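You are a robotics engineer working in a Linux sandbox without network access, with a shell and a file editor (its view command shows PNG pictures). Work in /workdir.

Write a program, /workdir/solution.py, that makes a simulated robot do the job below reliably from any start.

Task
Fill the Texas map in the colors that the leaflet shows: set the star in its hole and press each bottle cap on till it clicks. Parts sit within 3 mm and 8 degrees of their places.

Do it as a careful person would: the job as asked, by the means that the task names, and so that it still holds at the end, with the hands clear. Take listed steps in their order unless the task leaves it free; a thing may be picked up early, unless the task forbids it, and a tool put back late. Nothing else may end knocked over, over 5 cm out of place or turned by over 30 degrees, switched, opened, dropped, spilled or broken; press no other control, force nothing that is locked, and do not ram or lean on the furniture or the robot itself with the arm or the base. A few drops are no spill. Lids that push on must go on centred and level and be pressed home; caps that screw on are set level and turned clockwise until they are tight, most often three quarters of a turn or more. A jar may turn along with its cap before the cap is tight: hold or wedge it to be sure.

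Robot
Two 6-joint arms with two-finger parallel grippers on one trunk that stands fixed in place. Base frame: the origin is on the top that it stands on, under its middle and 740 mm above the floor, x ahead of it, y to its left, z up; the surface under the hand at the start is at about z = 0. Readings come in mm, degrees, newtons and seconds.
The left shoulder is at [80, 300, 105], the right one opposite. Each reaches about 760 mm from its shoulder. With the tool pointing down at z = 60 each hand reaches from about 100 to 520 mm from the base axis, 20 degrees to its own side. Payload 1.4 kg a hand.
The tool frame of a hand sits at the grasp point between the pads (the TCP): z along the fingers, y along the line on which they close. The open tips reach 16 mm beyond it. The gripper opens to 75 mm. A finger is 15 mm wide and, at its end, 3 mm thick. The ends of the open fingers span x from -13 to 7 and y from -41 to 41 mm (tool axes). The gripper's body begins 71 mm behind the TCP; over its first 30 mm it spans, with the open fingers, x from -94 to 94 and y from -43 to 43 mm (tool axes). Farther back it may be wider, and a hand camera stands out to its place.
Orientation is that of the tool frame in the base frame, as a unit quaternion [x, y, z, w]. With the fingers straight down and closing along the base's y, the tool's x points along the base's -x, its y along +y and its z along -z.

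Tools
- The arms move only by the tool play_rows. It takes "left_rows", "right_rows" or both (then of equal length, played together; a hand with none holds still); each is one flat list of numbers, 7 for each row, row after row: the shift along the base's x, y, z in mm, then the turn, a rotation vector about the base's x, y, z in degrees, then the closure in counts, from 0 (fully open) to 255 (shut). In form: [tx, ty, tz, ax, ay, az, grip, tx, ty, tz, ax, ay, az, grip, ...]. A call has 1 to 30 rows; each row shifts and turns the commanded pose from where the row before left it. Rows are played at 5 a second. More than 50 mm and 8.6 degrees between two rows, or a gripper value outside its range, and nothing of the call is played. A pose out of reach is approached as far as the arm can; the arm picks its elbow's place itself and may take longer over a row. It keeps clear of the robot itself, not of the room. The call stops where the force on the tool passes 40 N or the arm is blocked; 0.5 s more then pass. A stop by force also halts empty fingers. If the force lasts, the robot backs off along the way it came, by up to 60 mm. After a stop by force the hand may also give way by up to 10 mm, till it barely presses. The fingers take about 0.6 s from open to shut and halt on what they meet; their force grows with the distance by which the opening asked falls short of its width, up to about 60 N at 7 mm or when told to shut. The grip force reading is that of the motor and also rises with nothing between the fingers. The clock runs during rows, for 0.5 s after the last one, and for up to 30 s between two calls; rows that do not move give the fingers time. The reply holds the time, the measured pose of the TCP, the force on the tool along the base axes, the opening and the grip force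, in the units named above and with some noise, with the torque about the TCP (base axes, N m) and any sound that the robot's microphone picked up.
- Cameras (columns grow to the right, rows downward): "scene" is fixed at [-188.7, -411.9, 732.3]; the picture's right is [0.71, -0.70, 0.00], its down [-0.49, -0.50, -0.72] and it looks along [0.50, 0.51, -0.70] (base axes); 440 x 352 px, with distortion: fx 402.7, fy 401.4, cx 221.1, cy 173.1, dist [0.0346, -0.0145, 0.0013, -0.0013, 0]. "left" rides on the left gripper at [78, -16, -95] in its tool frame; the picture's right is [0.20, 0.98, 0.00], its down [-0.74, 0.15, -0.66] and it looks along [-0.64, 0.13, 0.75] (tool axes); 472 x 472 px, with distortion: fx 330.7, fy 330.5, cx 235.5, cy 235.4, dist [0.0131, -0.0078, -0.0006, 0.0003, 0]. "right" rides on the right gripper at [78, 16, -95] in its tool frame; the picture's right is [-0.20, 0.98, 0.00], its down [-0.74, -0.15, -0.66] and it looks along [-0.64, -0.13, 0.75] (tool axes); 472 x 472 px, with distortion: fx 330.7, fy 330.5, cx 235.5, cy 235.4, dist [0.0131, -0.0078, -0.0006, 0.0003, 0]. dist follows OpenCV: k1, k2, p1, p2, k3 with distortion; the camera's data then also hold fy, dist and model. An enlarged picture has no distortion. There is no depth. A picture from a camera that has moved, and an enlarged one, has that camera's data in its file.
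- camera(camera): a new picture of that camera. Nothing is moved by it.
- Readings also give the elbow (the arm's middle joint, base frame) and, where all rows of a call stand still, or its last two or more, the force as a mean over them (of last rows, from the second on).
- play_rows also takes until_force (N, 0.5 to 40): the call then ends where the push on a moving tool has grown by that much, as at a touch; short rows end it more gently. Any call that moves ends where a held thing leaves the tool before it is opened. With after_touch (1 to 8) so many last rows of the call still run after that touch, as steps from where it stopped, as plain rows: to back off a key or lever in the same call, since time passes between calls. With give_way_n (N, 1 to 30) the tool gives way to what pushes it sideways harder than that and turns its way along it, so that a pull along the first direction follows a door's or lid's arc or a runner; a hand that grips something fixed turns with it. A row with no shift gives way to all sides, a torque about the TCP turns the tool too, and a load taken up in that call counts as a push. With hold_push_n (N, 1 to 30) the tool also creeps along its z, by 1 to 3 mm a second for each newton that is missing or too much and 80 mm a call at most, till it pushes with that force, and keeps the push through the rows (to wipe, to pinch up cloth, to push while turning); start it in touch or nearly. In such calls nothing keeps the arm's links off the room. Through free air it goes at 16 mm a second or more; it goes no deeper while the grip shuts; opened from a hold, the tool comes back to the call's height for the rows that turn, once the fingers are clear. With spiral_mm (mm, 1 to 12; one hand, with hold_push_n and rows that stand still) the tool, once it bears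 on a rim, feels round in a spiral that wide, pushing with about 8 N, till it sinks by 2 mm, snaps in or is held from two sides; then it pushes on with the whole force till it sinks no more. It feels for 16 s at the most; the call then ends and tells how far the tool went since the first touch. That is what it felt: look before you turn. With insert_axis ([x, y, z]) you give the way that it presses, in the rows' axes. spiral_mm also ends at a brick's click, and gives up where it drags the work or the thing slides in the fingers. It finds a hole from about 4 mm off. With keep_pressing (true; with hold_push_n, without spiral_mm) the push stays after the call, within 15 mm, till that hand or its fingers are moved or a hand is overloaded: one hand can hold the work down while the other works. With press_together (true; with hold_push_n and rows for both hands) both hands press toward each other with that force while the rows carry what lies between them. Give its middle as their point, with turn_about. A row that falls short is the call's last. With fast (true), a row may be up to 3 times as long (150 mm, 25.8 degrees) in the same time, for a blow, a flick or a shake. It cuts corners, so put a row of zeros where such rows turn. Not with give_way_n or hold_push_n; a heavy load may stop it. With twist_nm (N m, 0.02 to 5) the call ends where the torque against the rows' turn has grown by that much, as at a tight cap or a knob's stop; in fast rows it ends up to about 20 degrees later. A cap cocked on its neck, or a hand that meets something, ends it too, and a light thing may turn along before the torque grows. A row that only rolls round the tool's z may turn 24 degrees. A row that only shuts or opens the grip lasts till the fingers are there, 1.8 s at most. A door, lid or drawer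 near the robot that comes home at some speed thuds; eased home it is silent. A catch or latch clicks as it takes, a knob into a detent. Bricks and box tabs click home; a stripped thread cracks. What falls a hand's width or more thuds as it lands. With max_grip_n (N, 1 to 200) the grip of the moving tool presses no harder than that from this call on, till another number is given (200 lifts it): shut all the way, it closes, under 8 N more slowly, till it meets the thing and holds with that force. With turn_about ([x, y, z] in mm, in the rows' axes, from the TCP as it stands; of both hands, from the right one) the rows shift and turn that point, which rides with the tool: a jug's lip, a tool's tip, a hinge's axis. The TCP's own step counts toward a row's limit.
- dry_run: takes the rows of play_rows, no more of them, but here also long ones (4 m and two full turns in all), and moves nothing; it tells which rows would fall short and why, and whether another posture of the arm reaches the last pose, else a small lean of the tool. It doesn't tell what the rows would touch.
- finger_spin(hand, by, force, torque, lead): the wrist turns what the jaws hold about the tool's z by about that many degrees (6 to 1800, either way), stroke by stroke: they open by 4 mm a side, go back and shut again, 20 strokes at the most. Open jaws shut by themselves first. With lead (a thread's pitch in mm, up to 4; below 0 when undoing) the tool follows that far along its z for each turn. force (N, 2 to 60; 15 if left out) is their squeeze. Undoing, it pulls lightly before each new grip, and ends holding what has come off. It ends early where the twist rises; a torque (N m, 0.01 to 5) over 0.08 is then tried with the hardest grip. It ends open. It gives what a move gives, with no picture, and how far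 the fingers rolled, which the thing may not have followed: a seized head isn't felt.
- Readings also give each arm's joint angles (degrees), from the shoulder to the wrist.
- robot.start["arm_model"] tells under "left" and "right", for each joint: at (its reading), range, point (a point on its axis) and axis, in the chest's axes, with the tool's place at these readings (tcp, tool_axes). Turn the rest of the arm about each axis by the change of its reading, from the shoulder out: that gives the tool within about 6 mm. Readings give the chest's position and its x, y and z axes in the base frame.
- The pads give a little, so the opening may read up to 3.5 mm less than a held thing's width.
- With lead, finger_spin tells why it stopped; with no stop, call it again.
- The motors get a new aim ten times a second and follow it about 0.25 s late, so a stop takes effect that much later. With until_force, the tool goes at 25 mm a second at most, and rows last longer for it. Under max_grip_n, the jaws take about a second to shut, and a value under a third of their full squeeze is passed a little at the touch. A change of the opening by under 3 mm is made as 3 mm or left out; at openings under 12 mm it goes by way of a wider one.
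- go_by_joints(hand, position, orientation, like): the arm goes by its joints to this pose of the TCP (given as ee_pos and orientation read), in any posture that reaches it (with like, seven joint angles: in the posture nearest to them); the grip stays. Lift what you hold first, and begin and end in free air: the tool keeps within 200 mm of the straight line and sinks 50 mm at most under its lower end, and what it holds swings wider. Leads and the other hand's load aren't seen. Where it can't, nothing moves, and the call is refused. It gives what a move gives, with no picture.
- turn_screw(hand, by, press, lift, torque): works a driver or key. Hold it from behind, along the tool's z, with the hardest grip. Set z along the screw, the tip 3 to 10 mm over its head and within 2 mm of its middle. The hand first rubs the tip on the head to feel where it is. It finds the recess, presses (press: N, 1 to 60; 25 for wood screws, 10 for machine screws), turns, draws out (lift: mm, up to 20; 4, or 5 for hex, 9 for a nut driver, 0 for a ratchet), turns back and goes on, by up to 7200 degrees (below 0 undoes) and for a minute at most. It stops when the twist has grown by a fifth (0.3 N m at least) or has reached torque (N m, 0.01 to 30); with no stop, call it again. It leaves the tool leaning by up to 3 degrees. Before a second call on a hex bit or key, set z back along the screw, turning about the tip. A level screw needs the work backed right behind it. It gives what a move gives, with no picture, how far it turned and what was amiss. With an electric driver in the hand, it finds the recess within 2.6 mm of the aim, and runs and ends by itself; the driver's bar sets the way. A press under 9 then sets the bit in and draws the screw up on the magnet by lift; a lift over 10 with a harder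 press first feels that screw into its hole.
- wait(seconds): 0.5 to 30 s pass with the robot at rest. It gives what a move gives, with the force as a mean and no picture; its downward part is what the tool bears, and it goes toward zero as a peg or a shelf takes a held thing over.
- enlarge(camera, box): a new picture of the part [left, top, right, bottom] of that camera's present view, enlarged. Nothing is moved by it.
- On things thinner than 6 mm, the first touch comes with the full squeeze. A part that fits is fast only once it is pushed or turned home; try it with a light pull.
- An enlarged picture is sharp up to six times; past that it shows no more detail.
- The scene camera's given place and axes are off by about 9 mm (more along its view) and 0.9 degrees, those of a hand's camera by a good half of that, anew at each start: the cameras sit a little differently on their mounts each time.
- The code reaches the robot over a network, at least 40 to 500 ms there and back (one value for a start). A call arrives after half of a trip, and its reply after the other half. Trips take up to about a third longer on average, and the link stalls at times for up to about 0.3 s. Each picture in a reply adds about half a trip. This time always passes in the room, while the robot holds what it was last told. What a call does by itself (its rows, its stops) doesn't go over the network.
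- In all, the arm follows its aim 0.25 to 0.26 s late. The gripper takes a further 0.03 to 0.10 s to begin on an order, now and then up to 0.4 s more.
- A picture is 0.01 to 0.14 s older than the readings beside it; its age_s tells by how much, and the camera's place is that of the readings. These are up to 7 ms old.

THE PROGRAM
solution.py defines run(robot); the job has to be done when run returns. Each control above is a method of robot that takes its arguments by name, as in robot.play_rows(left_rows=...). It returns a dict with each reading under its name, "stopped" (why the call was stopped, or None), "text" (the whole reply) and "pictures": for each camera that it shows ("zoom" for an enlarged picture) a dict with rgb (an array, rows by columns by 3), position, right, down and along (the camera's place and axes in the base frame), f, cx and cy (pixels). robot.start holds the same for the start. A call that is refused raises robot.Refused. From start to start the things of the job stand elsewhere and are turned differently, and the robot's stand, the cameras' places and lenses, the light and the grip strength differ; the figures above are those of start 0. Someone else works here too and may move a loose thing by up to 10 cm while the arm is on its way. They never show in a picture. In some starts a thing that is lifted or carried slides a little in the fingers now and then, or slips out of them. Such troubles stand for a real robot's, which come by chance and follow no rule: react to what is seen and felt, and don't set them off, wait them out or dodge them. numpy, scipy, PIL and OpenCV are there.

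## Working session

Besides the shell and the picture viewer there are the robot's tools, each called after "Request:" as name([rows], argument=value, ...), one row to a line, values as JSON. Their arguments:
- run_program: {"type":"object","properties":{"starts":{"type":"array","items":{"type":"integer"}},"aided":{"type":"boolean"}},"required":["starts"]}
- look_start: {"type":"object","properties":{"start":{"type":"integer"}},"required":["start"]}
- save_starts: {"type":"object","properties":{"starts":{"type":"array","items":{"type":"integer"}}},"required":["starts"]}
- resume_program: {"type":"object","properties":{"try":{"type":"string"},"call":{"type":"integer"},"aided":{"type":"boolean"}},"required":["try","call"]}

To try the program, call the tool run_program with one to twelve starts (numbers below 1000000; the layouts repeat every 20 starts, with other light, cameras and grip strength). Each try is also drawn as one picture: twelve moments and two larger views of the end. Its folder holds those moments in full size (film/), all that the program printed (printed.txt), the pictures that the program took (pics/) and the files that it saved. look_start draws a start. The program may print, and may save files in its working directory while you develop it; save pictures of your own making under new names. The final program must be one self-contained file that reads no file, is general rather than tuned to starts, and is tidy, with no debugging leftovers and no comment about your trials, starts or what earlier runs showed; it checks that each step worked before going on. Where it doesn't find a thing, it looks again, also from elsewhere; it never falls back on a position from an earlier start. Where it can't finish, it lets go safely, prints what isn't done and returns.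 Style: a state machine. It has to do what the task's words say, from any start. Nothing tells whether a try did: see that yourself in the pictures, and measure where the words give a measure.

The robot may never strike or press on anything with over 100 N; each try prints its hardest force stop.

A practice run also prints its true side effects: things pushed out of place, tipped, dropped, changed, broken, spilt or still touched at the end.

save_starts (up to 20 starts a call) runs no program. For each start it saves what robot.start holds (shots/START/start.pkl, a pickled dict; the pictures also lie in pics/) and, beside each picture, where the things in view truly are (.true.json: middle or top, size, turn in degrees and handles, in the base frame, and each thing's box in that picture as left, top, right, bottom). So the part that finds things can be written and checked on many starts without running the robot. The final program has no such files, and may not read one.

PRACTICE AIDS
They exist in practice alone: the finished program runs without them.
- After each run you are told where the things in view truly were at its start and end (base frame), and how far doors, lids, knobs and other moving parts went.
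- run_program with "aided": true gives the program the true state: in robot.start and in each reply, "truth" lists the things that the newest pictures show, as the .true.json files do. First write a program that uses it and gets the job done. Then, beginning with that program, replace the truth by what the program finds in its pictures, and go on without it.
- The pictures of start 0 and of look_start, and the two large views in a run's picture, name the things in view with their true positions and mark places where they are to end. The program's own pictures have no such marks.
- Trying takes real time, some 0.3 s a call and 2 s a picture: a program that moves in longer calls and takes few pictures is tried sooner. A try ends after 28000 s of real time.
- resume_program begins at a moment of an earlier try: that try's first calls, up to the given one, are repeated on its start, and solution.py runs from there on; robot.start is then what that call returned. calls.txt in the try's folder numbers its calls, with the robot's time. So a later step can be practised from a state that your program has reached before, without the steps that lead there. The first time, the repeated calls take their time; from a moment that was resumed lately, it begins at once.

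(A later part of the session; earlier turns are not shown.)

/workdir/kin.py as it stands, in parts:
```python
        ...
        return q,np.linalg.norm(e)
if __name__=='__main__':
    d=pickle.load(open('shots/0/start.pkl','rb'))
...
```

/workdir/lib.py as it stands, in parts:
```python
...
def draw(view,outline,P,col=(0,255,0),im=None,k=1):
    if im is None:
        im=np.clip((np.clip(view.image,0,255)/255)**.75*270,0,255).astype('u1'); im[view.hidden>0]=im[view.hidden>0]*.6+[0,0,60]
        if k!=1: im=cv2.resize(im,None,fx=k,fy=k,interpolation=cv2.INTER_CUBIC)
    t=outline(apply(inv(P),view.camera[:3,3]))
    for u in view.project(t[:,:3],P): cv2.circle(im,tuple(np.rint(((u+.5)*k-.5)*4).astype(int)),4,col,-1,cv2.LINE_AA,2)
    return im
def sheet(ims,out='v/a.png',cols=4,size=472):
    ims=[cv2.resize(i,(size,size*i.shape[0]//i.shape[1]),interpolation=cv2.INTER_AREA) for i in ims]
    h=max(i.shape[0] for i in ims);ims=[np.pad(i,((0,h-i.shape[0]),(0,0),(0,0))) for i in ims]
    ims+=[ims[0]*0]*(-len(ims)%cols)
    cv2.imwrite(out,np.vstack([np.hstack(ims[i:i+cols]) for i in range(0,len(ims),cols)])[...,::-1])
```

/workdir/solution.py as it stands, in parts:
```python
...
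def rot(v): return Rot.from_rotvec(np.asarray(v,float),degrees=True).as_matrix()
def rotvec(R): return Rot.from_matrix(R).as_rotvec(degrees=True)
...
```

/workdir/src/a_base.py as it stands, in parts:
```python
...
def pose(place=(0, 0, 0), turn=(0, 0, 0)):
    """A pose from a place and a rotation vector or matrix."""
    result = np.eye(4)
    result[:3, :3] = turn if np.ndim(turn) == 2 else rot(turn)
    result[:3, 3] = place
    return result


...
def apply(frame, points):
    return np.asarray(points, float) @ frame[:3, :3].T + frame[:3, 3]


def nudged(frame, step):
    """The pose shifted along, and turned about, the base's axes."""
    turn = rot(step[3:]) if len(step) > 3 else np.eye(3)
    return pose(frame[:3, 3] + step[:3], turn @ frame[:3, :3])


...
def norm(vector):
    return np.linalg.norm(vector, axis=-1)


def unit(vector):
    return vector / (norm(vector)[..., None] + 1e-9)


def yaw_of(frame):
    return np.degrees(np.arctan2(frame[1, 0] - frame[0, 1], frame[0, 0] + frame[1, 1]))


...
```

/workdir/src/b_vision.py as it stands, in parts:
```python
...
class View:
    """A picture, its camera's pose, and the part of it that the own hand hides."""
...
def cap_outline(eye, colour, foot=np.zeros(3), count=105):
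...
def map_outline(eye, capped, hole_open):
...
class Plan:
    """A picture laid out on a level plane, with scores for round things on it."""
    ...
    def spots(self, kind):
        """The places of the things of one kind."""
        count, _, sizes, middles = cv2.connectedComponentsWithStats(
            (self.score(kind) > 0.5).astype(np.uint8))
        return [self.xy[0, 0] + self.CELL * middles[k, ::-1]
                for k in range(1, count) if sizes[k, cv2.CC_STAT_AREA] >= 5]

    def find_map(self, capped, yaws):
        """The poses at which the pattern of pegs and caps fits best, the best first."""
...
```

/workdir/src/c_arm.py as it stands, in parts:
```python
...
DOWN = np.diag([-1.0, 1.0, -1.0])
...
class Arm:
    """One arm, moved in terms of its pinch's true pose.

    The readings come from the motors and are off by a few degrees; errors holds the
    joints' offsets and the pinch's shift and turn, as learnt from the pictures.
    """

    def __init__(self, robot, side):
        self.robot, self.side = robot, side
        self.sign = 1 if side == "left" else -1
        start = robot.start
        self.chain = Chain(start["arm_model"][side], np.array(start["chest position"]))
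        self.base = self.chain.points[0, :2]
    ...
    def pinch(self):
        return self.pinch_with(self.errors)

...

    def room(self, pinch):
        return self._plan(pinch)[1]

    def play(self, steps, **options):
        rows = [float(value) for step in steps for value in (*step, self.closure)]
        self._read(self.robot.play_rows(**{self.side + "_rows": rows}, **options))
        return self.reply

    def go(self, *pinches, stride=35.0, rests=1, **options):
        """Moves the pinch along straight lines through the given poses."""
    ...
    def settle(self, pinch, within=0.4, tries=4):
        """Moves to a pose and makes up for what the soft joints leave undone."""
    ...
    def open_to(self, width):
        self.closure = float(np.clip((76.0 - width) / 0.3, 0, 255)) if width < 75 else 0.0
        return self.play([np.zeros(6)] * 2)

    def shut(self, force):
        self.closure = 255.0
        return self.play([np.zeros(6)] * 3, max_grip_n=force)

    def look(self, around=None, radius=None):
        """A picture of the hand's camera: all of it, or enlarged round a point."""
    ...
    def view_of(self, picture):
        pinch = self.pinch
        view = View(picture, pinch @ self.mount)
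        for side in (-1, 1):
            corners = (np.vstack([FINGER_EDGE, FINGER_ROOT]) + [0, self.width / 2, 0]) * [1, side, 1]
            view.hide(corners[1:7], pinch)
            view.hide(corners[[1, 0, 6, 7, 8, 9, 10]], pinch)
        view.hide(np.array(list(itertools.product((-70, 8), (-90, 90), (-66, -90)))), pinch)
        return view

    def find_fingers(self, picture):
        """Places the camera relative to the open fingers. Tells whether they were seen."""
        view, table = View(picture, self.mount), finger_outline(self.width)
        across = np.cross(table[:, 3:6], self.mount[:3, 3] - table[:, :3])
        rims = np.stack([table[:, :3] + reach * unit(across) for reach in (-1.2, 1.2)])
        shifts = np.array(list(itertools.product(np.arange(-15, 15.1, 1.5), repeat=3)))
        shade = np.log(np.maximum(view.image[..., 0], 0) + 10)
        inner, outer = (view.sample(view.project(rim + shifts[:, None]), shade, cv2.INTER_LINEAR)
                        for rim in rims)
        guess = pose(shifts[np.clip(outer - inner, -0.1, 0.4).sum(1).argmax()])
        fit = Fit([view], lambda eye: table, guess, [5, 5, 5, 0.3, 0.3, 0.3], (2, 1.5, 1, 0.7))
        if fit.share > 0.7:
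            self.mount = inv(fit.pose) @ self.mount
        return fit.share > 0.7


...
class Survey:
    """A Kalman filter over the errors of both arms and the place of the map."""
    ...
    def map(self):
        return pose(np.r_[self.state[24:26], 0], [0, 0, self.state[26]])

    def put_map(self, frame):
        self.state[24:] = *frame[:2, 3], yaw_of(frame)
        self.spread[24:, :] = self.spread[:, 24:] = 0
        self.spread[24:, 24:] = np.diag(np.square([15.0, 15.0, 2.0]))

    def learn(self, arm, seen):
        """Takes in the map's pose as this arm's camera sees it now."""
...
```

View /workdir/v/a.png

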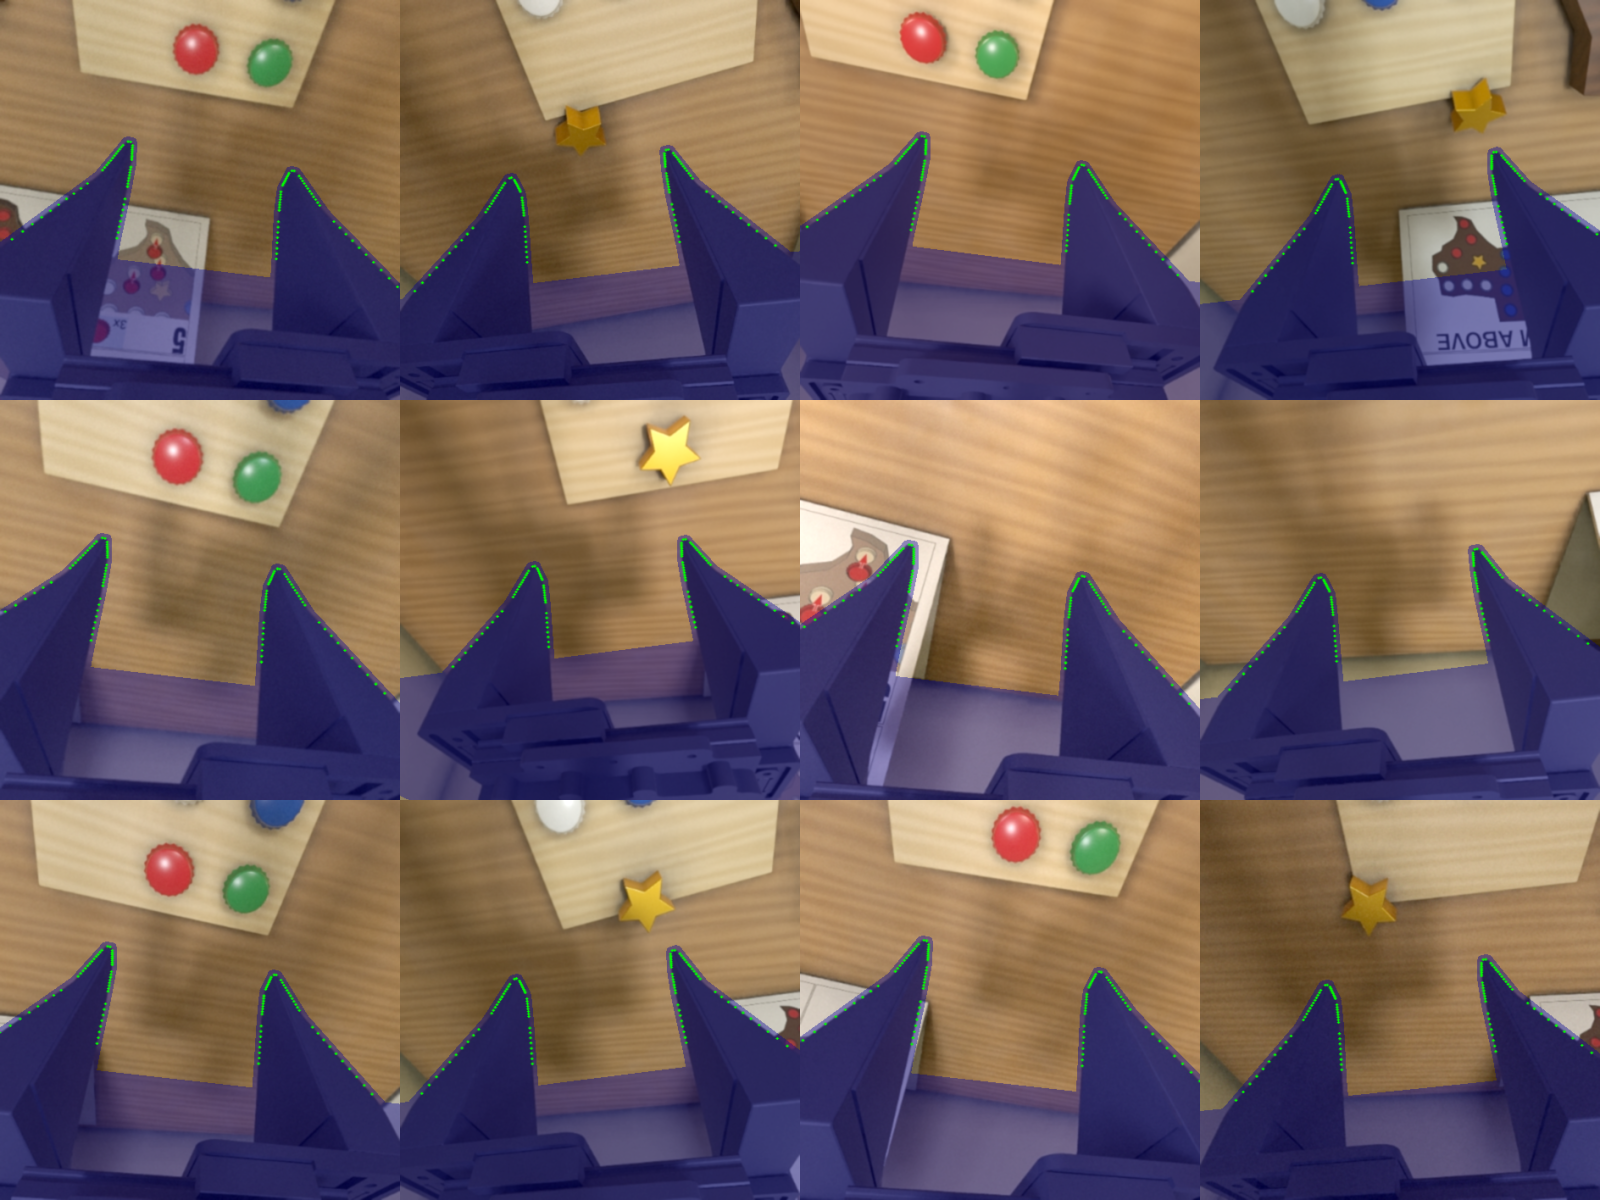

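```bash
cd /workdir; python3 - <<'EOF'
s=open('src/c_arm.py').read()
s=s.replace("np.arange(-15, 15.1, 1.5)","np.arange(-18, 18.1, 1.5)").replace("itertools.product((-70, 8), (-90, 90), (-66, -90))","itertools.product((-40, 8), (-90, 90), (-70, -90))")
s=s.replace('''    def room(self, pinch):''','''    def aim(self, place, lean=0.0, roll=0.0):
        """The pinch at a place, the fingers leaning away from the shoulder."""
        way = np.asarray(place[:2]) - self.base
        heading = np.degrees(np.arctan2(way[1], way[0])) + roll
        return pose(place, rot([0, 0, heading]) @ rot([0, -lean, 0]) @ DOWN)

    def room(self, pinch):''')
open('src/c_arm.py','w').write(s)
EOF
cat > dev.py <<'EOF'

# ======== development hooks
import pickle, time
np.set_printoptions(precision=2,suppress=True,linewidth=220)
LOG=[]
def rec(arm,view,tag,**k):
    LOG.append(dict(tag=tag,side=arm.side,pic=arm.picture,camera=view.camera,hidden=view.hidden>0,pinch=arm.pinch,width=arm.width,**k))
def dump():
    for l in LOG:
        if l['hidden'].dtype==bool: l['hidden']=np.packbits(l['hidden'])
    pickle.dump(LOG,open('log.pkl','wb'))
def extra(r): return [l for l in r['text'].split('\n') if not l.startswith(('left_','right_','chest','clock')) and 'joints allow' not in l]
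def show(arm,tag=''):
    r=arm.reply;print(tag,arm.side[0],'t',r['clock'],'p',arm.pinch[:3,3],'F',arm.force,r.get(arm.side+'_mean force',''),'w',arm.width,r[arm.side+'_grasp_force'],r['stopped'] or '',extra(r) or '')
EOF
cat > exp1.py <<'EOF'
def see_map(arm,sv,capped=(),hole=True,coarse=False,learn=True):
    v=arm.look();ol=lambda e:map_outline(e,set(capped),hole)
    gs=[sv.map]
    if coarse: gs=Plan(v,PEG_RIM,sv.map[:2,3],220).find_map(set(capped),yaw_of(sv.map)+np.arange(-9,10,3))
    f=max((Fit([v],ol,g,[15,15,15,4,4,4],(6,5,4,3,2,1,.7) if coarse else (3,2,1,.7)) for g in gs),key=lambda f:f.count)
    print('map',arm.side,round(f.share,2),f.count,gap(f.pose,sv.map),np.sqrt(np.diag(f.spread)))
    rec(arm,v,'map',fit=f.pose,capped=capped)
    on=inv(arm.pinch)@f.pose
    if learn and f.share>.6: sv.learn(arm,f.pose)
    return arm.pinch@on
def see_cap(arm,col,g,lee=(4,4,4,.5,.5,.01),tag='cap'):
    v=arm.look(g[:3,3]+[0,0,3],24)
    f=Fit([v],lambda e:cap_outline(e,col),g,lee,(4,3,2,1.2,.8))
    print(tag,round(f.share,2),f.count,f.pose[:3,3],rotvec(f.pose),'inhand',(inv(arm.pinch)@f.pose)[:3,3],np.sqrt(np.diag(f.spread)))
    rec(arm,v,tag,fit=f.pose,col=col)
    return f.pose
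def setup(robot):
    arms=[Arm(robot,s) for s in('left','right')];sv=Survey(arms)
    for a in arms: print(a.find_fingers(robot.start['pictures'][a.side]))
    v=View(robot.start['pictures']['scene']);pl=Plan(v,PEG_RIM,(320,0),330)
    f=max((Fit([v],lambda e:map_outline(e,set(),True),g,[10,10,8,1,1,4],(5,3,2,1)) for g in pl.find_map(set(),range(0,360,3))),key=lambda f:f.count)
    sv.put_map(f.pose)
    return arms,sv
def calib(a,sv):
    m=sv.map[:3,3];u=unit(np.r_[m[:2]-a.base,0])
    a.go(a.aim(m-20*u+[0,0,100],10));see_map(a,sv,coarse=True)
    a.go(a.aim(m-70*u+[0,0,70],0,30*a.sign));see_map(a,sv)
    print(a.errors,sv.state[24:])
def tr(robot,a,name):
    r=robot.camera(camera='scene');return [t for t in r['truth'] if name in t['name']]
def run(robot):
  try:
    arms,sv=setup(robot);L,R=arms
    calib(R,sv);a=R
    caps=[t['centre'] for t in robot.start['truth'] if 'blue' in t['name'] and t['centre'][1]<0]
    for c,peg,lean in zip(caps,(2,3),(12,12)):
        c=np.r_[c[:2],CAP_STORED]
        a.go(a.aim(c+[0,0,50],lean));a.open_to(44)
        v=a.look();rec(a,v,'board');sp=Plan(v,21,c,120).spots('blue');print(sp)
        c=np.r_[min(sp,key=lambda p:norm(p-c[:2])),CAP_STORED]
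        g=see_cap(a,'blue',pose(c))
        a.settle(a.aim(g[:3,3]+[0,0,14],lean));show(a,'hover')
        g=see_cap(a,'blue',pose(g[:3,3]))
        a.settle(a.aim(g[:3,3]+[0,0,0],lean));show(a,'down')
        g=see_cap(a,'blue',pose(g[:3,3]))
        held=inv(a.pinch)@g
        a.shut(20);show(a,'shut')
        g=see_cap(a,'blue',a.pinch@held,(3,3,3,5,5,.01),'held')
        a.go(nudged(a.pinch,[0,0,15]),stride=5);show(a,'lift')
        a.go(nudged(a.pinch,[0,0,35]));show(a,'lift')
        g=see_cap(a,'blue',a.pinch@held,(3,3,3,5,5,.01),'held');
        P=apply(sv.map,np.r_[PEGS[peg],PEG_TOP])
        a.go(a.aim(P+[0,0,30],lean));a.settle(a.aim(P+[0,0,8],lean));show(a,'over')
        g=see_cap(a,'blue',a.pinch@held,(3,3,3,5,5,.01),'held');off=(inv(a.pinch)@g)[:3,3]
        for k in range(2):
            M=see_map(a,sv,learn=False);P=apply(M,np.r_[PEGS[peg],PEG_TOP]);e=P-apply(a.pinch,off);print('err',e)
            a.settle(nudged(a.pinch,e+[0,0,5-2*k]),.25);show(a,'corr')
        for k in range(9):
            a.play([np.r_[0,0,-1.5,0,0,0],np.zeros(6),np.zeros(6)]);show(a,'push');print('  cap foot rel peg top',apply(a.pinch,off)-P)
        see_map(a,sv,learn=False);g=see_cap(a,'blue',a.pinch@held,(3,3,3,5,5,.01),'held')
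        a.open_to(42);show(a,'open')
        a.go(nudged(a.pinch,[0,0,25]));show(a,'up')
        M=see_map(a,sv,capped=(2,3)[:peg-1],learn=False);g=see_cap(a,'blue',M@pose(np.r_[PEGS[peg],CAP_HOME]));print((inv(M)@g)[:3,3]-np.r_[PEGS[peg],0])
        print(tr(robot,a,'blue'))
        a.go(nudged(a.pinch,[0,0,25]))
  finally: dump()
EOF
cat src/[a-y]_*.py dev.py exp1.py > solution.py
```

```text
(no output)
```

Request:
run_program(starts=[10], aided=true)

```text
start 10: the program ran to its end; ended at 117 s after 103 calls; force stops 0; side effects: none; picture: runs/006_start10/film.png
truly, at the start (base frame, mm): texas map board middle [371.0, 18.0, 17.0], turned -91.0 degrees; lone star middle [392.0, -183.0, 22.0], turned -34.0 degrees; red crown cap middle [275.0, 335.0, 20.0], turned -95.0 degrees; blue crown cap middle [271.0, 284.0, 20.0], turned -95.0 degrees; white crown cap middle [266.0, 232.0, 20.0], turned -95.0 degrees; blue crown cap middle [327.0, 331.0, 20.0], turned -95.0 degrees; white crown cap middle [323.0, 279.0, 20.0], turned -95.0 degrees; blue crown cap middle [318.0, 227.0, 20.0], turned -95.0 degrees; red crown cap middle [374.0, 275.0, 20.0], turned -95.0 degrees; white crown cap middle [270.0, -201.0, 20.0], turned -90.0 degrees; blue crown cap middle [270.0, -253.0, 20.0], turned -90.0 degrees; red crown cap middle [270.0, -305.0, 20.0], turned -90.0 degrees; blue crown cap middle [322.0, -253.0, 20.0], turned -90.0 degrees; white crown cap middle [322.0, -305.0, 20.0], turned -90.0 degrees; green crown cap middle [379.0, 326.0, 20.0], turned -95.0 degrees; left peg board middle [323.0, 279.0, 10.0], turned -95.0 degrees
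truly, at the end (base frame, mm): texas map board middle [355.0, -29.0, 17.0], turned -88.0 degrees; red crown cap middle [275.0, 335.0, 20.0], turned -95.0 degrees; blue crown cap middle [271.0, 284.0, 20.0], turned -95.0 degrees; white crown cap middle [266.0, 232.0, 20.0], turned -95.0 degrees; blue crown cap middle [327.0, 331.0, 20.0], turned -95.0 degrees; white crown cap middle [323.0, 279.0, 20.0], turned -95.0 degrees; blue crown cap middle [318.0, 227.0, 20.0], turned -95.0 degrees; red crown cap middle [374.0, 275.0, 20.0], turned -95.0 degrees; red crown cap middle [268.0, -308.0, 20.0], turned -91.0 degrees; white crown cap middle [320.0, -310.0, 20.0], turned -90.0 degrees; green crown cap middle [379.0, 326.0, 20.0], turned -95.0 degrees; left peg board middle [323.0, 279.0, 10.0], turned -95.0 degrees; cap map leaflet middle [627.0, 15.0, 133.0], turned -90.0 degrees; right peg board middle [321.0, -259.0, 10.0], turned -92.0 degrees
.14 0.08 0.11]
err [ 4.88 -2.97 -9.01]
corr r t 93.9 p [368.61  65.1   38.59] F [-1.5 -2.1 -0.8]  w 0.0 34.9  
map right 0.13 30 [-5.22 -0.86  3.17  1.33  1.98  1.48] [0.29 0.16 0.24 0.14 0.08 0.11]
err [-5.61 -3.56  0.21]
corr r t 98.8 p [362.9   61.53  42.25] F [-2.2 -1.8 -1.1]  w 0.0 34.8  
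push r t 100.2 p [362.69  61.63  40.92] F [3.2 4.4 0.3] [-1.21, -1.98, -0.41] w 0.0 34.9  
  cap foot rel peg top [-0.31  0.08  2.14]
push r t 101.5 p [363.38  61.89  40.64] F [-0.6  0.   1.2] [0.01, 0.1, 0.42] w 0.0 35.0  
  cap foot rel peg top [0.38 0.35 1.85]
push r t 102.9 p [362.9   61.85  38.54] F [-2.  -3.2 -0.3] [0.38, 0.18, 0.54] w 0.0 35.3  
  cap foot rel peg top [-0.1   0.3  -0.25]
push r t 104.3 p [362.92  61.58  37.92] F [-6.3 -6.7 -1.1] [2.75, 3.11, 4.01] w 0.0 34.3  
  cap foot rel peg top [-0.07  0.04 -0.88]
push r t 105.7 p [362.58  61.84  37.84] F [1.7 1.  4. ] [2.2, 2.08, 4.59] w 0.0 34.9  
  cap foot rel peg top [-0.42  0.3  -0.95]
push r t 107.0 p [362.37  61.84  37.55] F [4.9 4.4 8.2] [4.76, 5.03, 9.05] w 0.0 35.0  
  cap foot rel peg top [-0.63  0.29 -1.24]
push r t 108.4 p [362.2   61.76  37.37] F [4.6 3.7 9.6] [3.91, 4.08, 9.62] w 0.0 34.8  
  cap foot rel peg top [-0.8   0.21 -1.41]
push r t 109.7 p [362.15  61.7   37.09] F [ 3.2  3.6 10.3] [3.83, 3.59, 11.05] w 0.0 35.2  
  cap foot rel peg top [-0.86  0.15 -1.69]
push r t 111.1 p [362.57  61.94  36.54] F [ 3.2  2.1 11.7] [3.49, 3.3, 12.16] w 0.0 35.0  
  cap foot rel peg top [-0.43  0.39 -2.24]
map right 0.14 30 [ 0.07  1.09 -0.32 -0.54  2.07 -0.19] [0.27 0.19 0.24 0.19 0.09 0.16]
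held 0.12 10 [361.47  55.35  30.34] [ 6.07  4.22 41.21] inhand [ 6.97 -3.34  4.83] [1.82 1.53 2.02 4.51 4.76 0.01]
open r t 113.5 p [376.56  49.5   38.3 ] F [ 2.4 -6.1 11.9] [2.54, -2.97, 11.65] w 41.0 0.1  
up r t 114.7 p [364.27  61.19  53.35] F [-6.6 -8.4 -2.4]  w 41.6 0.0  
map right 0.14 31 [ 5.22  2.83 -5.75  1.2  -1.54 -0.37] [0.4  0.16 0.4  0.2  0.16 0.14]
cap 0.08 8 [364.87  75.9   27.07] [  2.2   -0.17 -91.58] inhand [-6.12  9.12 28.05] [2.08 2.11 2.69 0.5  0.5  0.01]
[-5.17 -3.97 32.33]
[{'name': 'blue crown cap', 'centre': [271.0, 284.0, 20.0], 'size': [30.0, 30.0, 6.0], 'yaw': -95.0, 'tilt': 0, 'foot_top_z': [17.0, 23.0]}, {'name': 'blue crown cap', 'centre': [327.0, 331.0, 20.0], 'size': [30.0, 30.0, 6.0], 'yaw': -95.0, 'tilt': 0, 'foot_top_z': [17.0, 23.0]}, {'name': 'blue crown cap', 'centre': [318.0, 227.0, 20.0], 'size': [30.0, 30.0, 6.0], 'yaw': -95.0, 'tilt': 0, 'foot_top_z': [17.0, 23.0]}]
```

```bash
cd /workdir; cut -c1-260 runs/006_start10/printed.txt
```

```text
True
True
map right 0.96 269 [-11.42 -11.49  -4.3   -2.36   3.01  -2.78] [0.05 0.04 0.07 0.05 0.05 0.03]
map right 0.94 274 [ 0.8  -0.95  0.54 -0.36  0.1  -0.03] [0.06 0.03 0.06 0.03 0.04 0.02]
[ 0.51 -0.07 -0.7  -3.03  0.27 -1.63  0.28  0.01  0.52 -0.18 -0.07 -0.1 ] [385.14  17.47 -91.23]
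[array([ 282.28, -253.28]), array([ 333.18, -253.97])]
cap 0.99 97 [ 278.92 -253.62   23.53] [-0.05 -0.01 -0.  ] inhand [ 1.25 -2.4  44.57] [0.36 0.06 0.4  0.42 0.4  0.01]
hover r t 15.3 p [ 279.3  -254.14   37.07] F [2.2 1.5 0.9]  w 44.0 0.1  
cap 1.0 100 [ 279.58 -253.91   21.75] [-0.1   0.08 -0.  ] inhand [ 2.89  0.16 15.05] [0.34 0.06 0.32 0.39 0.36 0.01]
down r t 17.9 p [ 279.46 -253.96   21.56] F [0.  0.4 0.9]  w 44.0 0.0  
cap 1.0 101 [ 279.74 -253.44   20.79] [-0.13 -0.16 -0.  ] inhand [-0.21  0.45  0.84] [0.34 0.06 0.27 0.36 0.34 0.01]
shut r t 23.1 p [ 274.84 -251.38   25.34] F [-2.9  0.9 16.8] [-0.89, 0.45, 8.27] w 0.0 38.0  
held 0.52 38 [ 275.1  -258.9    26.37] [7.73 6.15 0.06] inhand [ 1.04 -7.39 -1.4 ] [1.94 0.22 1.82 1.16 1.36 0.01]
lift r t 25.0 p [ 279.7  -252.79   35.48] F [ 0.3  0.2 -1.2]  w 0.0 37.8  
lift r t 26.1 p [ 279.66 -253.31   70.18] F [ 0.  -0.6 -0.6]  w 0.0 38.4  
held 0.54 41 [ 281.34 -252.81   67.08] [ 7.44 17.05  0.01] inhand [-1.05  0.12  3.39] [2.18 0.12 1.98 1.83 0.95 0.01]
over r t 33.9 p [408.57  56.92  41.58] F [ 0.4 -0.2 -0.5]  w 0.0 37.9  
held 0.06 4 [411.32  55.01  44.95] [-7.39  0.59 33.82] inhand [-1.24 -3.29 -3.19] [1.87 1.59 1.43 4.28 4.68 0.01]
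map right 0.95 203 [ 0.23  2.69  1.87  0.33 -0.01 -0.02] [0.04 0.04 0.06 0.04 0.03 0.03]
err [-3.1   3.87 -7.85]
corr r t 39.3 p [405.38  61.47  38.72] F [7.8 6.8 6. ]  w 0.0 38.0  
map right 0.96 204 [-1.1   3.46  1.43  0.19  0.01  0.11] [0.04 0.04 0.06 0.04 0.03 0.03]
err [-1.32  0.22 -5.53]
corr r t 44.3 p [404.73  61.59  37.36] F [ 1.2  2.2 11.2]  w 0.0 38.2  
push r t 45.6 p [404.35  61.79  37.07] F [ 1.6  0.3 10.7] [1.78, 0.45, 11.41] w 0.0 37.9  
  cap foot rel peg top [0.3  0.11 3.88]
push r t 47.0 p [404.17  61.69  36.78] F [-0.2 -0.1 11.8] [0.84, -0.95, 12.19] w 0.0 37.7  
  cap foot rel peg top [0.11 0.01 3.59]
push r t 48.5 p [403.88  61.71  36.62] F [ 1.7  0.2 14.9] [1.49, 0.15, 14.29] w 0.0 38.1  
  cap foot rel peg top [-0.18  0.03  3.44]
push r t 49.8 p [404.07  61.61  36.3 ] F [-2.  -2.4 14.2] [-1.91, -2.7, 14.22] w 0.0 38.2  
  cap foot rel peg top [ 0.02 -0.07  3.12]
push r t 51.3 p [403.72  61.27  35.85] F [-2.2 -2.3 17.2] [-0.92, -2.27, 17.02] w 0.0 37.5  
  cap foot rel peg top [-0.33 -0.42  2.66]
push r t 52.6 p [403.85  61.08  35.55] F [-0.4 -1.5 18.7] [0.04, -0.76, 19.25] w 0.0 38.3  
  cap foot rel peg top [-0.21 -0.6   2.36]
push r t 54.0 p [403.98  61.33  35.2 ] F [ 0.  -0.6 20.6] [0.17, -0.28, 21.17] w 0.0 38.1  
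  cap foot rel peg top [-0.08 -0.36  2.02]
push r t 55.3 p [403.93  61.15  34.93] F [ 0.2 -1.  21.5] [-0.32, -0.89, 22.43] w 0.0 38.0  
  cap foot rel peg top [-0.13 -0.54  1.74]
push r t 56.6 p [403.52  60.54  34.1 ] F [-1.5 -2.4 23. ] [-0.48, -0.81, 23.75] w 0.0 37.8  
  cap foot rel peg top [-0.55 -1.15  0.91]
map right 0.95 204 [-3.17  2.3  -2.82 -0.1   0.51  0.23] [0.04 0.04 0.06 0.04 0.03 0.03]
held 0.2 15 [399.23  59.2   34.37] [-6.14  1.99 33.73] inhand [ 3.81  2.14 -1.08] [1.46 1.02 1.16 3.35 3.7  0.01]
open r t 59.1 p [414.95  48.75  35.16] F [ 4.8 -6.6 24.9] [2.15, -5.05, 23.75] w 40.4 0.0  
up r t 60.3 p [399.51  57.85  37.14] F [ 5.4  4.5 -1.2]  w 41.2 0.0  
map right 0.08 15 [ 2.79  0.9  -3.14  1.92 -2.55  0.18] [0.29 0.16 0.29 0.37 0.14 0.27]
cap 0.17 16 [408.18  55.71  27.19] [  3.5   -0.43 -91.02] inhand [-2.88 -7.79 10.48] [2.08 1.12 2.87 0.5  0.5  0.01]
[ 0.7  -1.16 28.13]
[{'name': 'blue crown cap', 'centre': [271.0, 284.0, 20.0], 'size': [30.0, 30.0, 6.0], 'yaw': -95.0, 'tilt': 0, 'foot_top_z': [17.0, 23.0]}, {'name': 'blue crown cap', 'centre': [327.0, 331.0, 20.0], 'size': [30.0, 30.0, 6.0], 'yaw': -95.0, 'tilt': 0, 'foot_to
[array([ 281.29, -264.67]), array([ 333.15, -256.2 ])]
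cap 1.0 99 [ 329.94 -256.54   23.54] [-0.02  0.03 -0.  ] inhand [ 2.23 -6.88 46.12] [0.36 0.05 0.4  0.42 0.4  0.01]
hover r t 71.7 p [ 330.08 -256.54   37.14] F [-0.1  0.2 -0.7]  w 44.2 0.0  
cap 1.0 100 [ 330.84 -257.08   21.46] [-0.07  0.04 -0.  ] inhand [ 2.65 -0.62 15.47] [0.34 0.05 0.32 0.39 0.36 0.01]
down r t 74.4 p [ 330.66 -257.17   21.57] F [1.7 0.  1. ]  w 44.2 0.0  
cap 1.0 100 [ 331.11 -257.31   20.68] [-0.11 -0.03 -0.  ] inhand [-0.23 -0.22  0.96] [0.35 0.05 0.28 0.36 0.34 0.01]
shut r t 78.7 p [ 328.7  -258.07   23.01] F [-1.4 -0.1  4.2] [-0.65, -0.32, 2.88] w 0.0 35.2  
held 1.0 69 [ 330.36 -257.72   23.36] [ 0.39 -8.17 -0.23] inhand [-1.73  0.08 -0.  ] [0.55 0.06 0.41 0.95 1.27 0.01]
lift r t 80.6 p [ 331.56 -257.32   35.11] F [ 0.2  0.1 -2. ]  w 0.0 35.2  
lift r t 81.8 p [ 330.87 -258.02   70.48] F [-0.6 -0.3 -1.4]  w 0.0 35.3  
held 0.0 0 [ 331.32 -258.18   69.6 ] [-0.41 -0.27 -0.16] inhand [-0.23 -0.22  0.96] [3.   3.   3.   5.   5.   0.01]
over r t 88.6 p [363.72  68.41  43.2 ] F [-1.4 -2.2 -0.5]  w 0.0 34.9  
held 0.15 11 [359.48  72.95  44.5 ] [-1.35 -2.56 41.17] inhand [-1.05  6.17 -1.09] [1.25 1.89 1.88 3.43 3.14 0.01]
map right 0.16 35 [-0.33  1.69  0.03  0.09  1.04 -0.03] [0.25 0.13 0.22 0.14 0.08 0.11]
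err [ 4.88 -2.97 -9.01]
corr r t 93.9 p [368.61  65.1   38.59] F [-1.5 -2.1 -0.8]  w 0.0 34.9  
map right 0.13 30 [-5.22 -0.86  3.17  1.33  1.98  1.48] [0.29 0.16 0.24 0.14 0.08 0.11]
err [-5.61 -3.56  0.21]
corr r t 98.8 p [362.9   61.53  42.25] F [-2.2 -1.8 -1.1]  w 0.0 34.8  
push r t 100.2 p [362.69  61.63  40.92] F [3.2 4.4 0.3] [-1.21, -1.98, -0.41] w 0.0 34.9  
  cap foot rel peg top [-0.31  0.08  2.14]
push r t 101.5 p [363.38  61.89  40.64] F [-0.6  0.   1.2] [0.01, 0.1, 0.42] w 0.0 35.0  
  cap foot rel peg top [0.38 0.35 1.85]
push r t 102.9 p [362.9   61.85  38.54] F [-2.  -3.2 -0.3] [0.38, 0.18, 0.54] w 0.0 35.3  
  cap foot rel peg top [-0.1   0.3  -0.25]
push r t 104.3 p [362.92  61.58  37.92] F [-6.3 -6.7 -1.1] [2.75, 3.11, 4.01] w 0.0 34.3  
  cap foot rel peg top [-0.07  0.04 -0.88]
push r t 105.7 p [362.58  61.84  37.84] F [1.7 1.  4. ] [2.2, 2.08, 4.59] w 0.0 34.9  
  cap foot rel peg top [-0.42  0.3  -0.95]
push r t 107.0 p [362.37  61.84  37.55] F [4.9 4.4 8.2] [4.76, 5.03, 9.05] w 0.0 35.0  
  cap foot rel peg top [-0.63  0.29 -1.24]
push r t 108.4 p [362.2   61.76  37.37] F [4.6 3.7 9.6] [3.91, 4.08, 9.62] w 0.0 34.8  
  cap foot rel peg top [-0.8   0.21 -1.41]
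push r t 109.7 p [362.15  61.7   37.09] F [ 3.2  3.6 10.3] [3.83, 3.59, 11.05] w 0.0 35.2  
  cap foot rel peg top [-0.86  0.15 -1.69]
push r t 111.1 p [362.57  61.94  36.54] F [ 3.2  2.1 11.7] [3.49, 3.3, 12.16] w 0.0 35.0  
  cap foot rel peg top [-0.43  0.39 -2.24]
map right 0.14 30 [ 0.07  1.09 -0.32 -0.54  2.07 -0.19] [0.27 0.19 0.24 0.19 0.09 0.16]
held 0.12 10 [361.47  55.35  30.34] [ 6.07  4.22 41.21] inhand [ 6.97 -3.34  4.83] [1.82 1.53 2.02 4.51 4.76 0.01]
open r t 113.5 p [376.56  49.5   38.3 ] F [ 2.4 -6.1 11.9] [2.54, -2.97, 11.65] w 41.0 0.1  
up r t 114.7 p [364.27  61.19  53.35] F [-6.6 -8.4 -2.4]  w 41.6 0.0  
map right 0.14 31 [ 5.22  2.83 -5.75  1.2  -1.54 -0.37] [0.4  0.16 0.4  0.2  0.16 0.14]
cap 0.08 8 [364.87  75.9   27.07] [  2.2   -0.17 -91.58] inhand [-6.12  9.12 28.05] [2.08 2.11 2.69 0.5  0.5  0.01]
[-5.17 -3.97 32.33]
[{'name': 'blue crown cap', 'centre': [271.0, 284.0, 20.0], 'size': [30.0, 30.0, 6.0], 'yaw': -95.0, 'tilt': 0, 'foot_top_z': [17.0, 23.0]}, {'name': 'blue crown cap', 'centre': [327.0, 331.0, 20.0], 'size': [30.0, 30.0, 6.0], 'yaw': -95.0, 'tilt': 0, 'foot_to
```

```bash
cd /workdir; cat > showlog.py <<'EOF'
from lib import *
import sys
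def load(run):
    L=pickle.load(open(glob.glob(f'runs/{run}*/log.pkl')[0],'rb'))
    for l in L:
        v=View(l['pic'],l['camera'])
        if l['hidden'] is not None: v.hidden=np.unpackbits(l['hidden'])[:v.hidden.size].reshape(v.hidden.shape)
        l['v']=v
    return L
def ol(l):
    if l['tag'].startswith('map'): return lambda e:map_outline(e,set(l.get('capped',())),l.get('hole',True))
    if l.get('col') in('blue','white','red'): return lambda e:cap_outline(e,l['col'])
    if 'fit' in l: return star_outline
def img(l,i):
    o=ol(l)
    im=draw(l['v'],o,l['fit']) if o and l.get('fit') is not None else l['v'].image.clip(0,255).astype('u1')
    cv2.putText(im,f"{i} {l['tag']}",(4,16),0,.55,(255,255,0),1);return im
if __name__=='__main__':
    L=load(sys.argv[1]);idx=eval('np.r_['+sys.argv[2]+']')
    sheet([img(L[i],i) for i in idx if i<len(L)],cols=int(sys.argv[3]) if len(sys.argv)>3 else 4,size=int(sys.argv[4]) if len(sys.argv)>4 else 400)
EOF
python3 showlog.py 006 0:12
```

```text
(no output)
```

View /workdir/v/a.png

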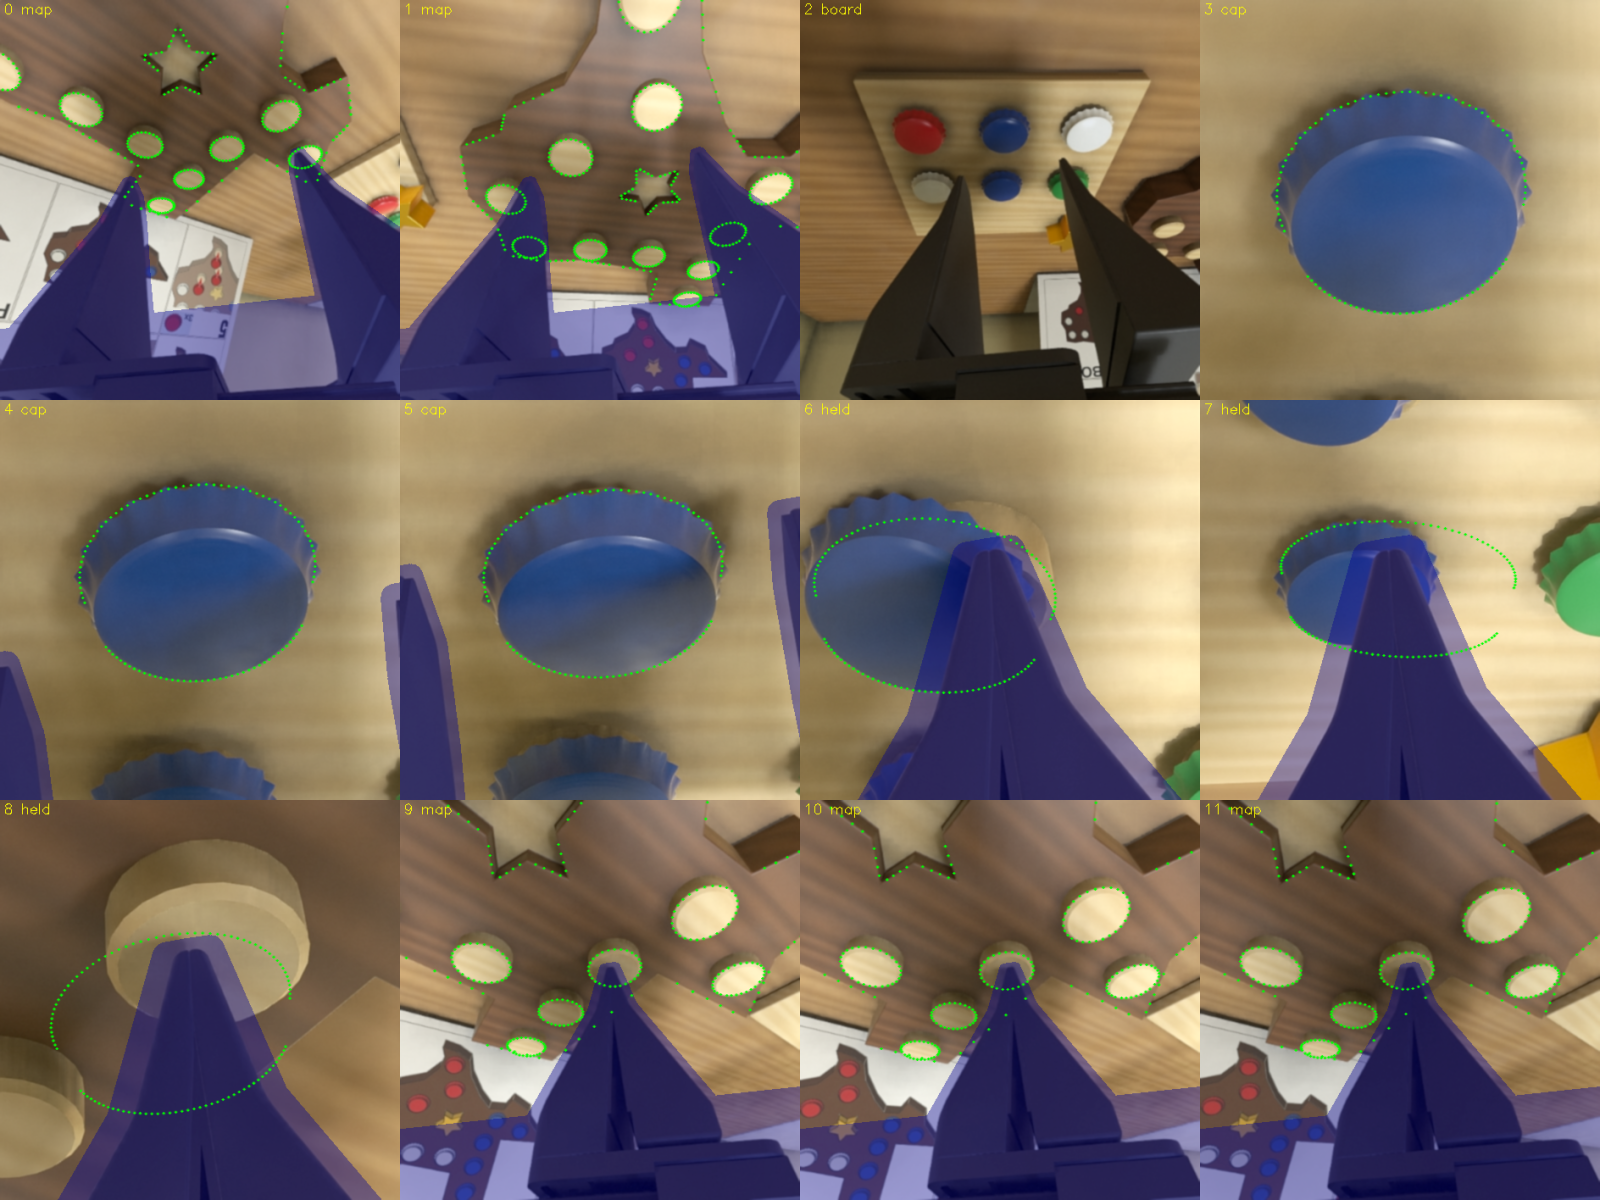

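```bash
cd /workdir; sed '/^def run(robot)/,$d' exp1.py > expc.py; cat > exp2.py <<'EOF'
def run(robot):
  try:
    arms,sv=setup(robot);L,R=arms
    T=robot.camera(camera='scene')['truth']+robot.start['truth']
    for a in (R,L):
        calib(a,sv)
        cs=np.array([t['centre'] for t in T if 'cap' in t['name'] and 'crown' in t['name'] and (t['centre'][1]>0)==(a is L)])
        names=[t['name'].split()[0] for t in T if 'crown' in t['name'] and (t['centre'][1]>0)==(a is L)]
        d=gap(sv.map,pose([*[t for t in T if 'texas' in t['name']][0]['centre'][:2],0]))[:3]
        for col,h,lean,roll,fw in(('blue',30,0,0,0),('white',25,10,20,0),('red',25,20,-20,0),('blue',70,0,0,50)):
            c=np.r_[cs[names.index(col)][:2],17]+d
            a.go(a.aim(np.r_[a.pinch[:2,3],80],5),a.aim(c+[fw,0,80],lean,roll),a.aim(c+[fw,0,h],lean,roll))
            v=a.look();rec(a,v,'board',truth=T,shift=d)
            sp=Plan(v,21,c,120).spots(col);print(col,sp)
            if sp: c=np.r_[min(sp,key=lambda p:norm(p-c[:2])),CAP_STORED]
            see_cap(a,col,pose(c))
        if a is R:
            st=[t for t in T if 'star' in t['name']][0];c=np.array(st['centre'])+d
            for h,lean,roll,fw in((60,0,0,10),(30,5,0,0),(45,0,40,0),(45,10,-40,0)):
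                a.go(a.aim(np.r_[a.pinch[:2,3],80],5),a.aim(c+[fw,0,h],lean,roll))
                v=a.look();rec(a,v,'starwide',truth=st,shift=d)
                v=a.look(c,40);rec(a,v,'starzoom',truth=st,shift=d)
        a.go(a.aim(np.r_[a.pinch[:2,3],90],5),a.aim([260,a.sign*430,100],5))
    r=robot.camera(camera='scene');print([t for t in r['truth'] if 'leaflet' in t['name']])
  finally: dump()
EOF
cat src/[a-y]_*.py dev.py expc.py exp2.py > solution.py
```

```text
(no output)
```

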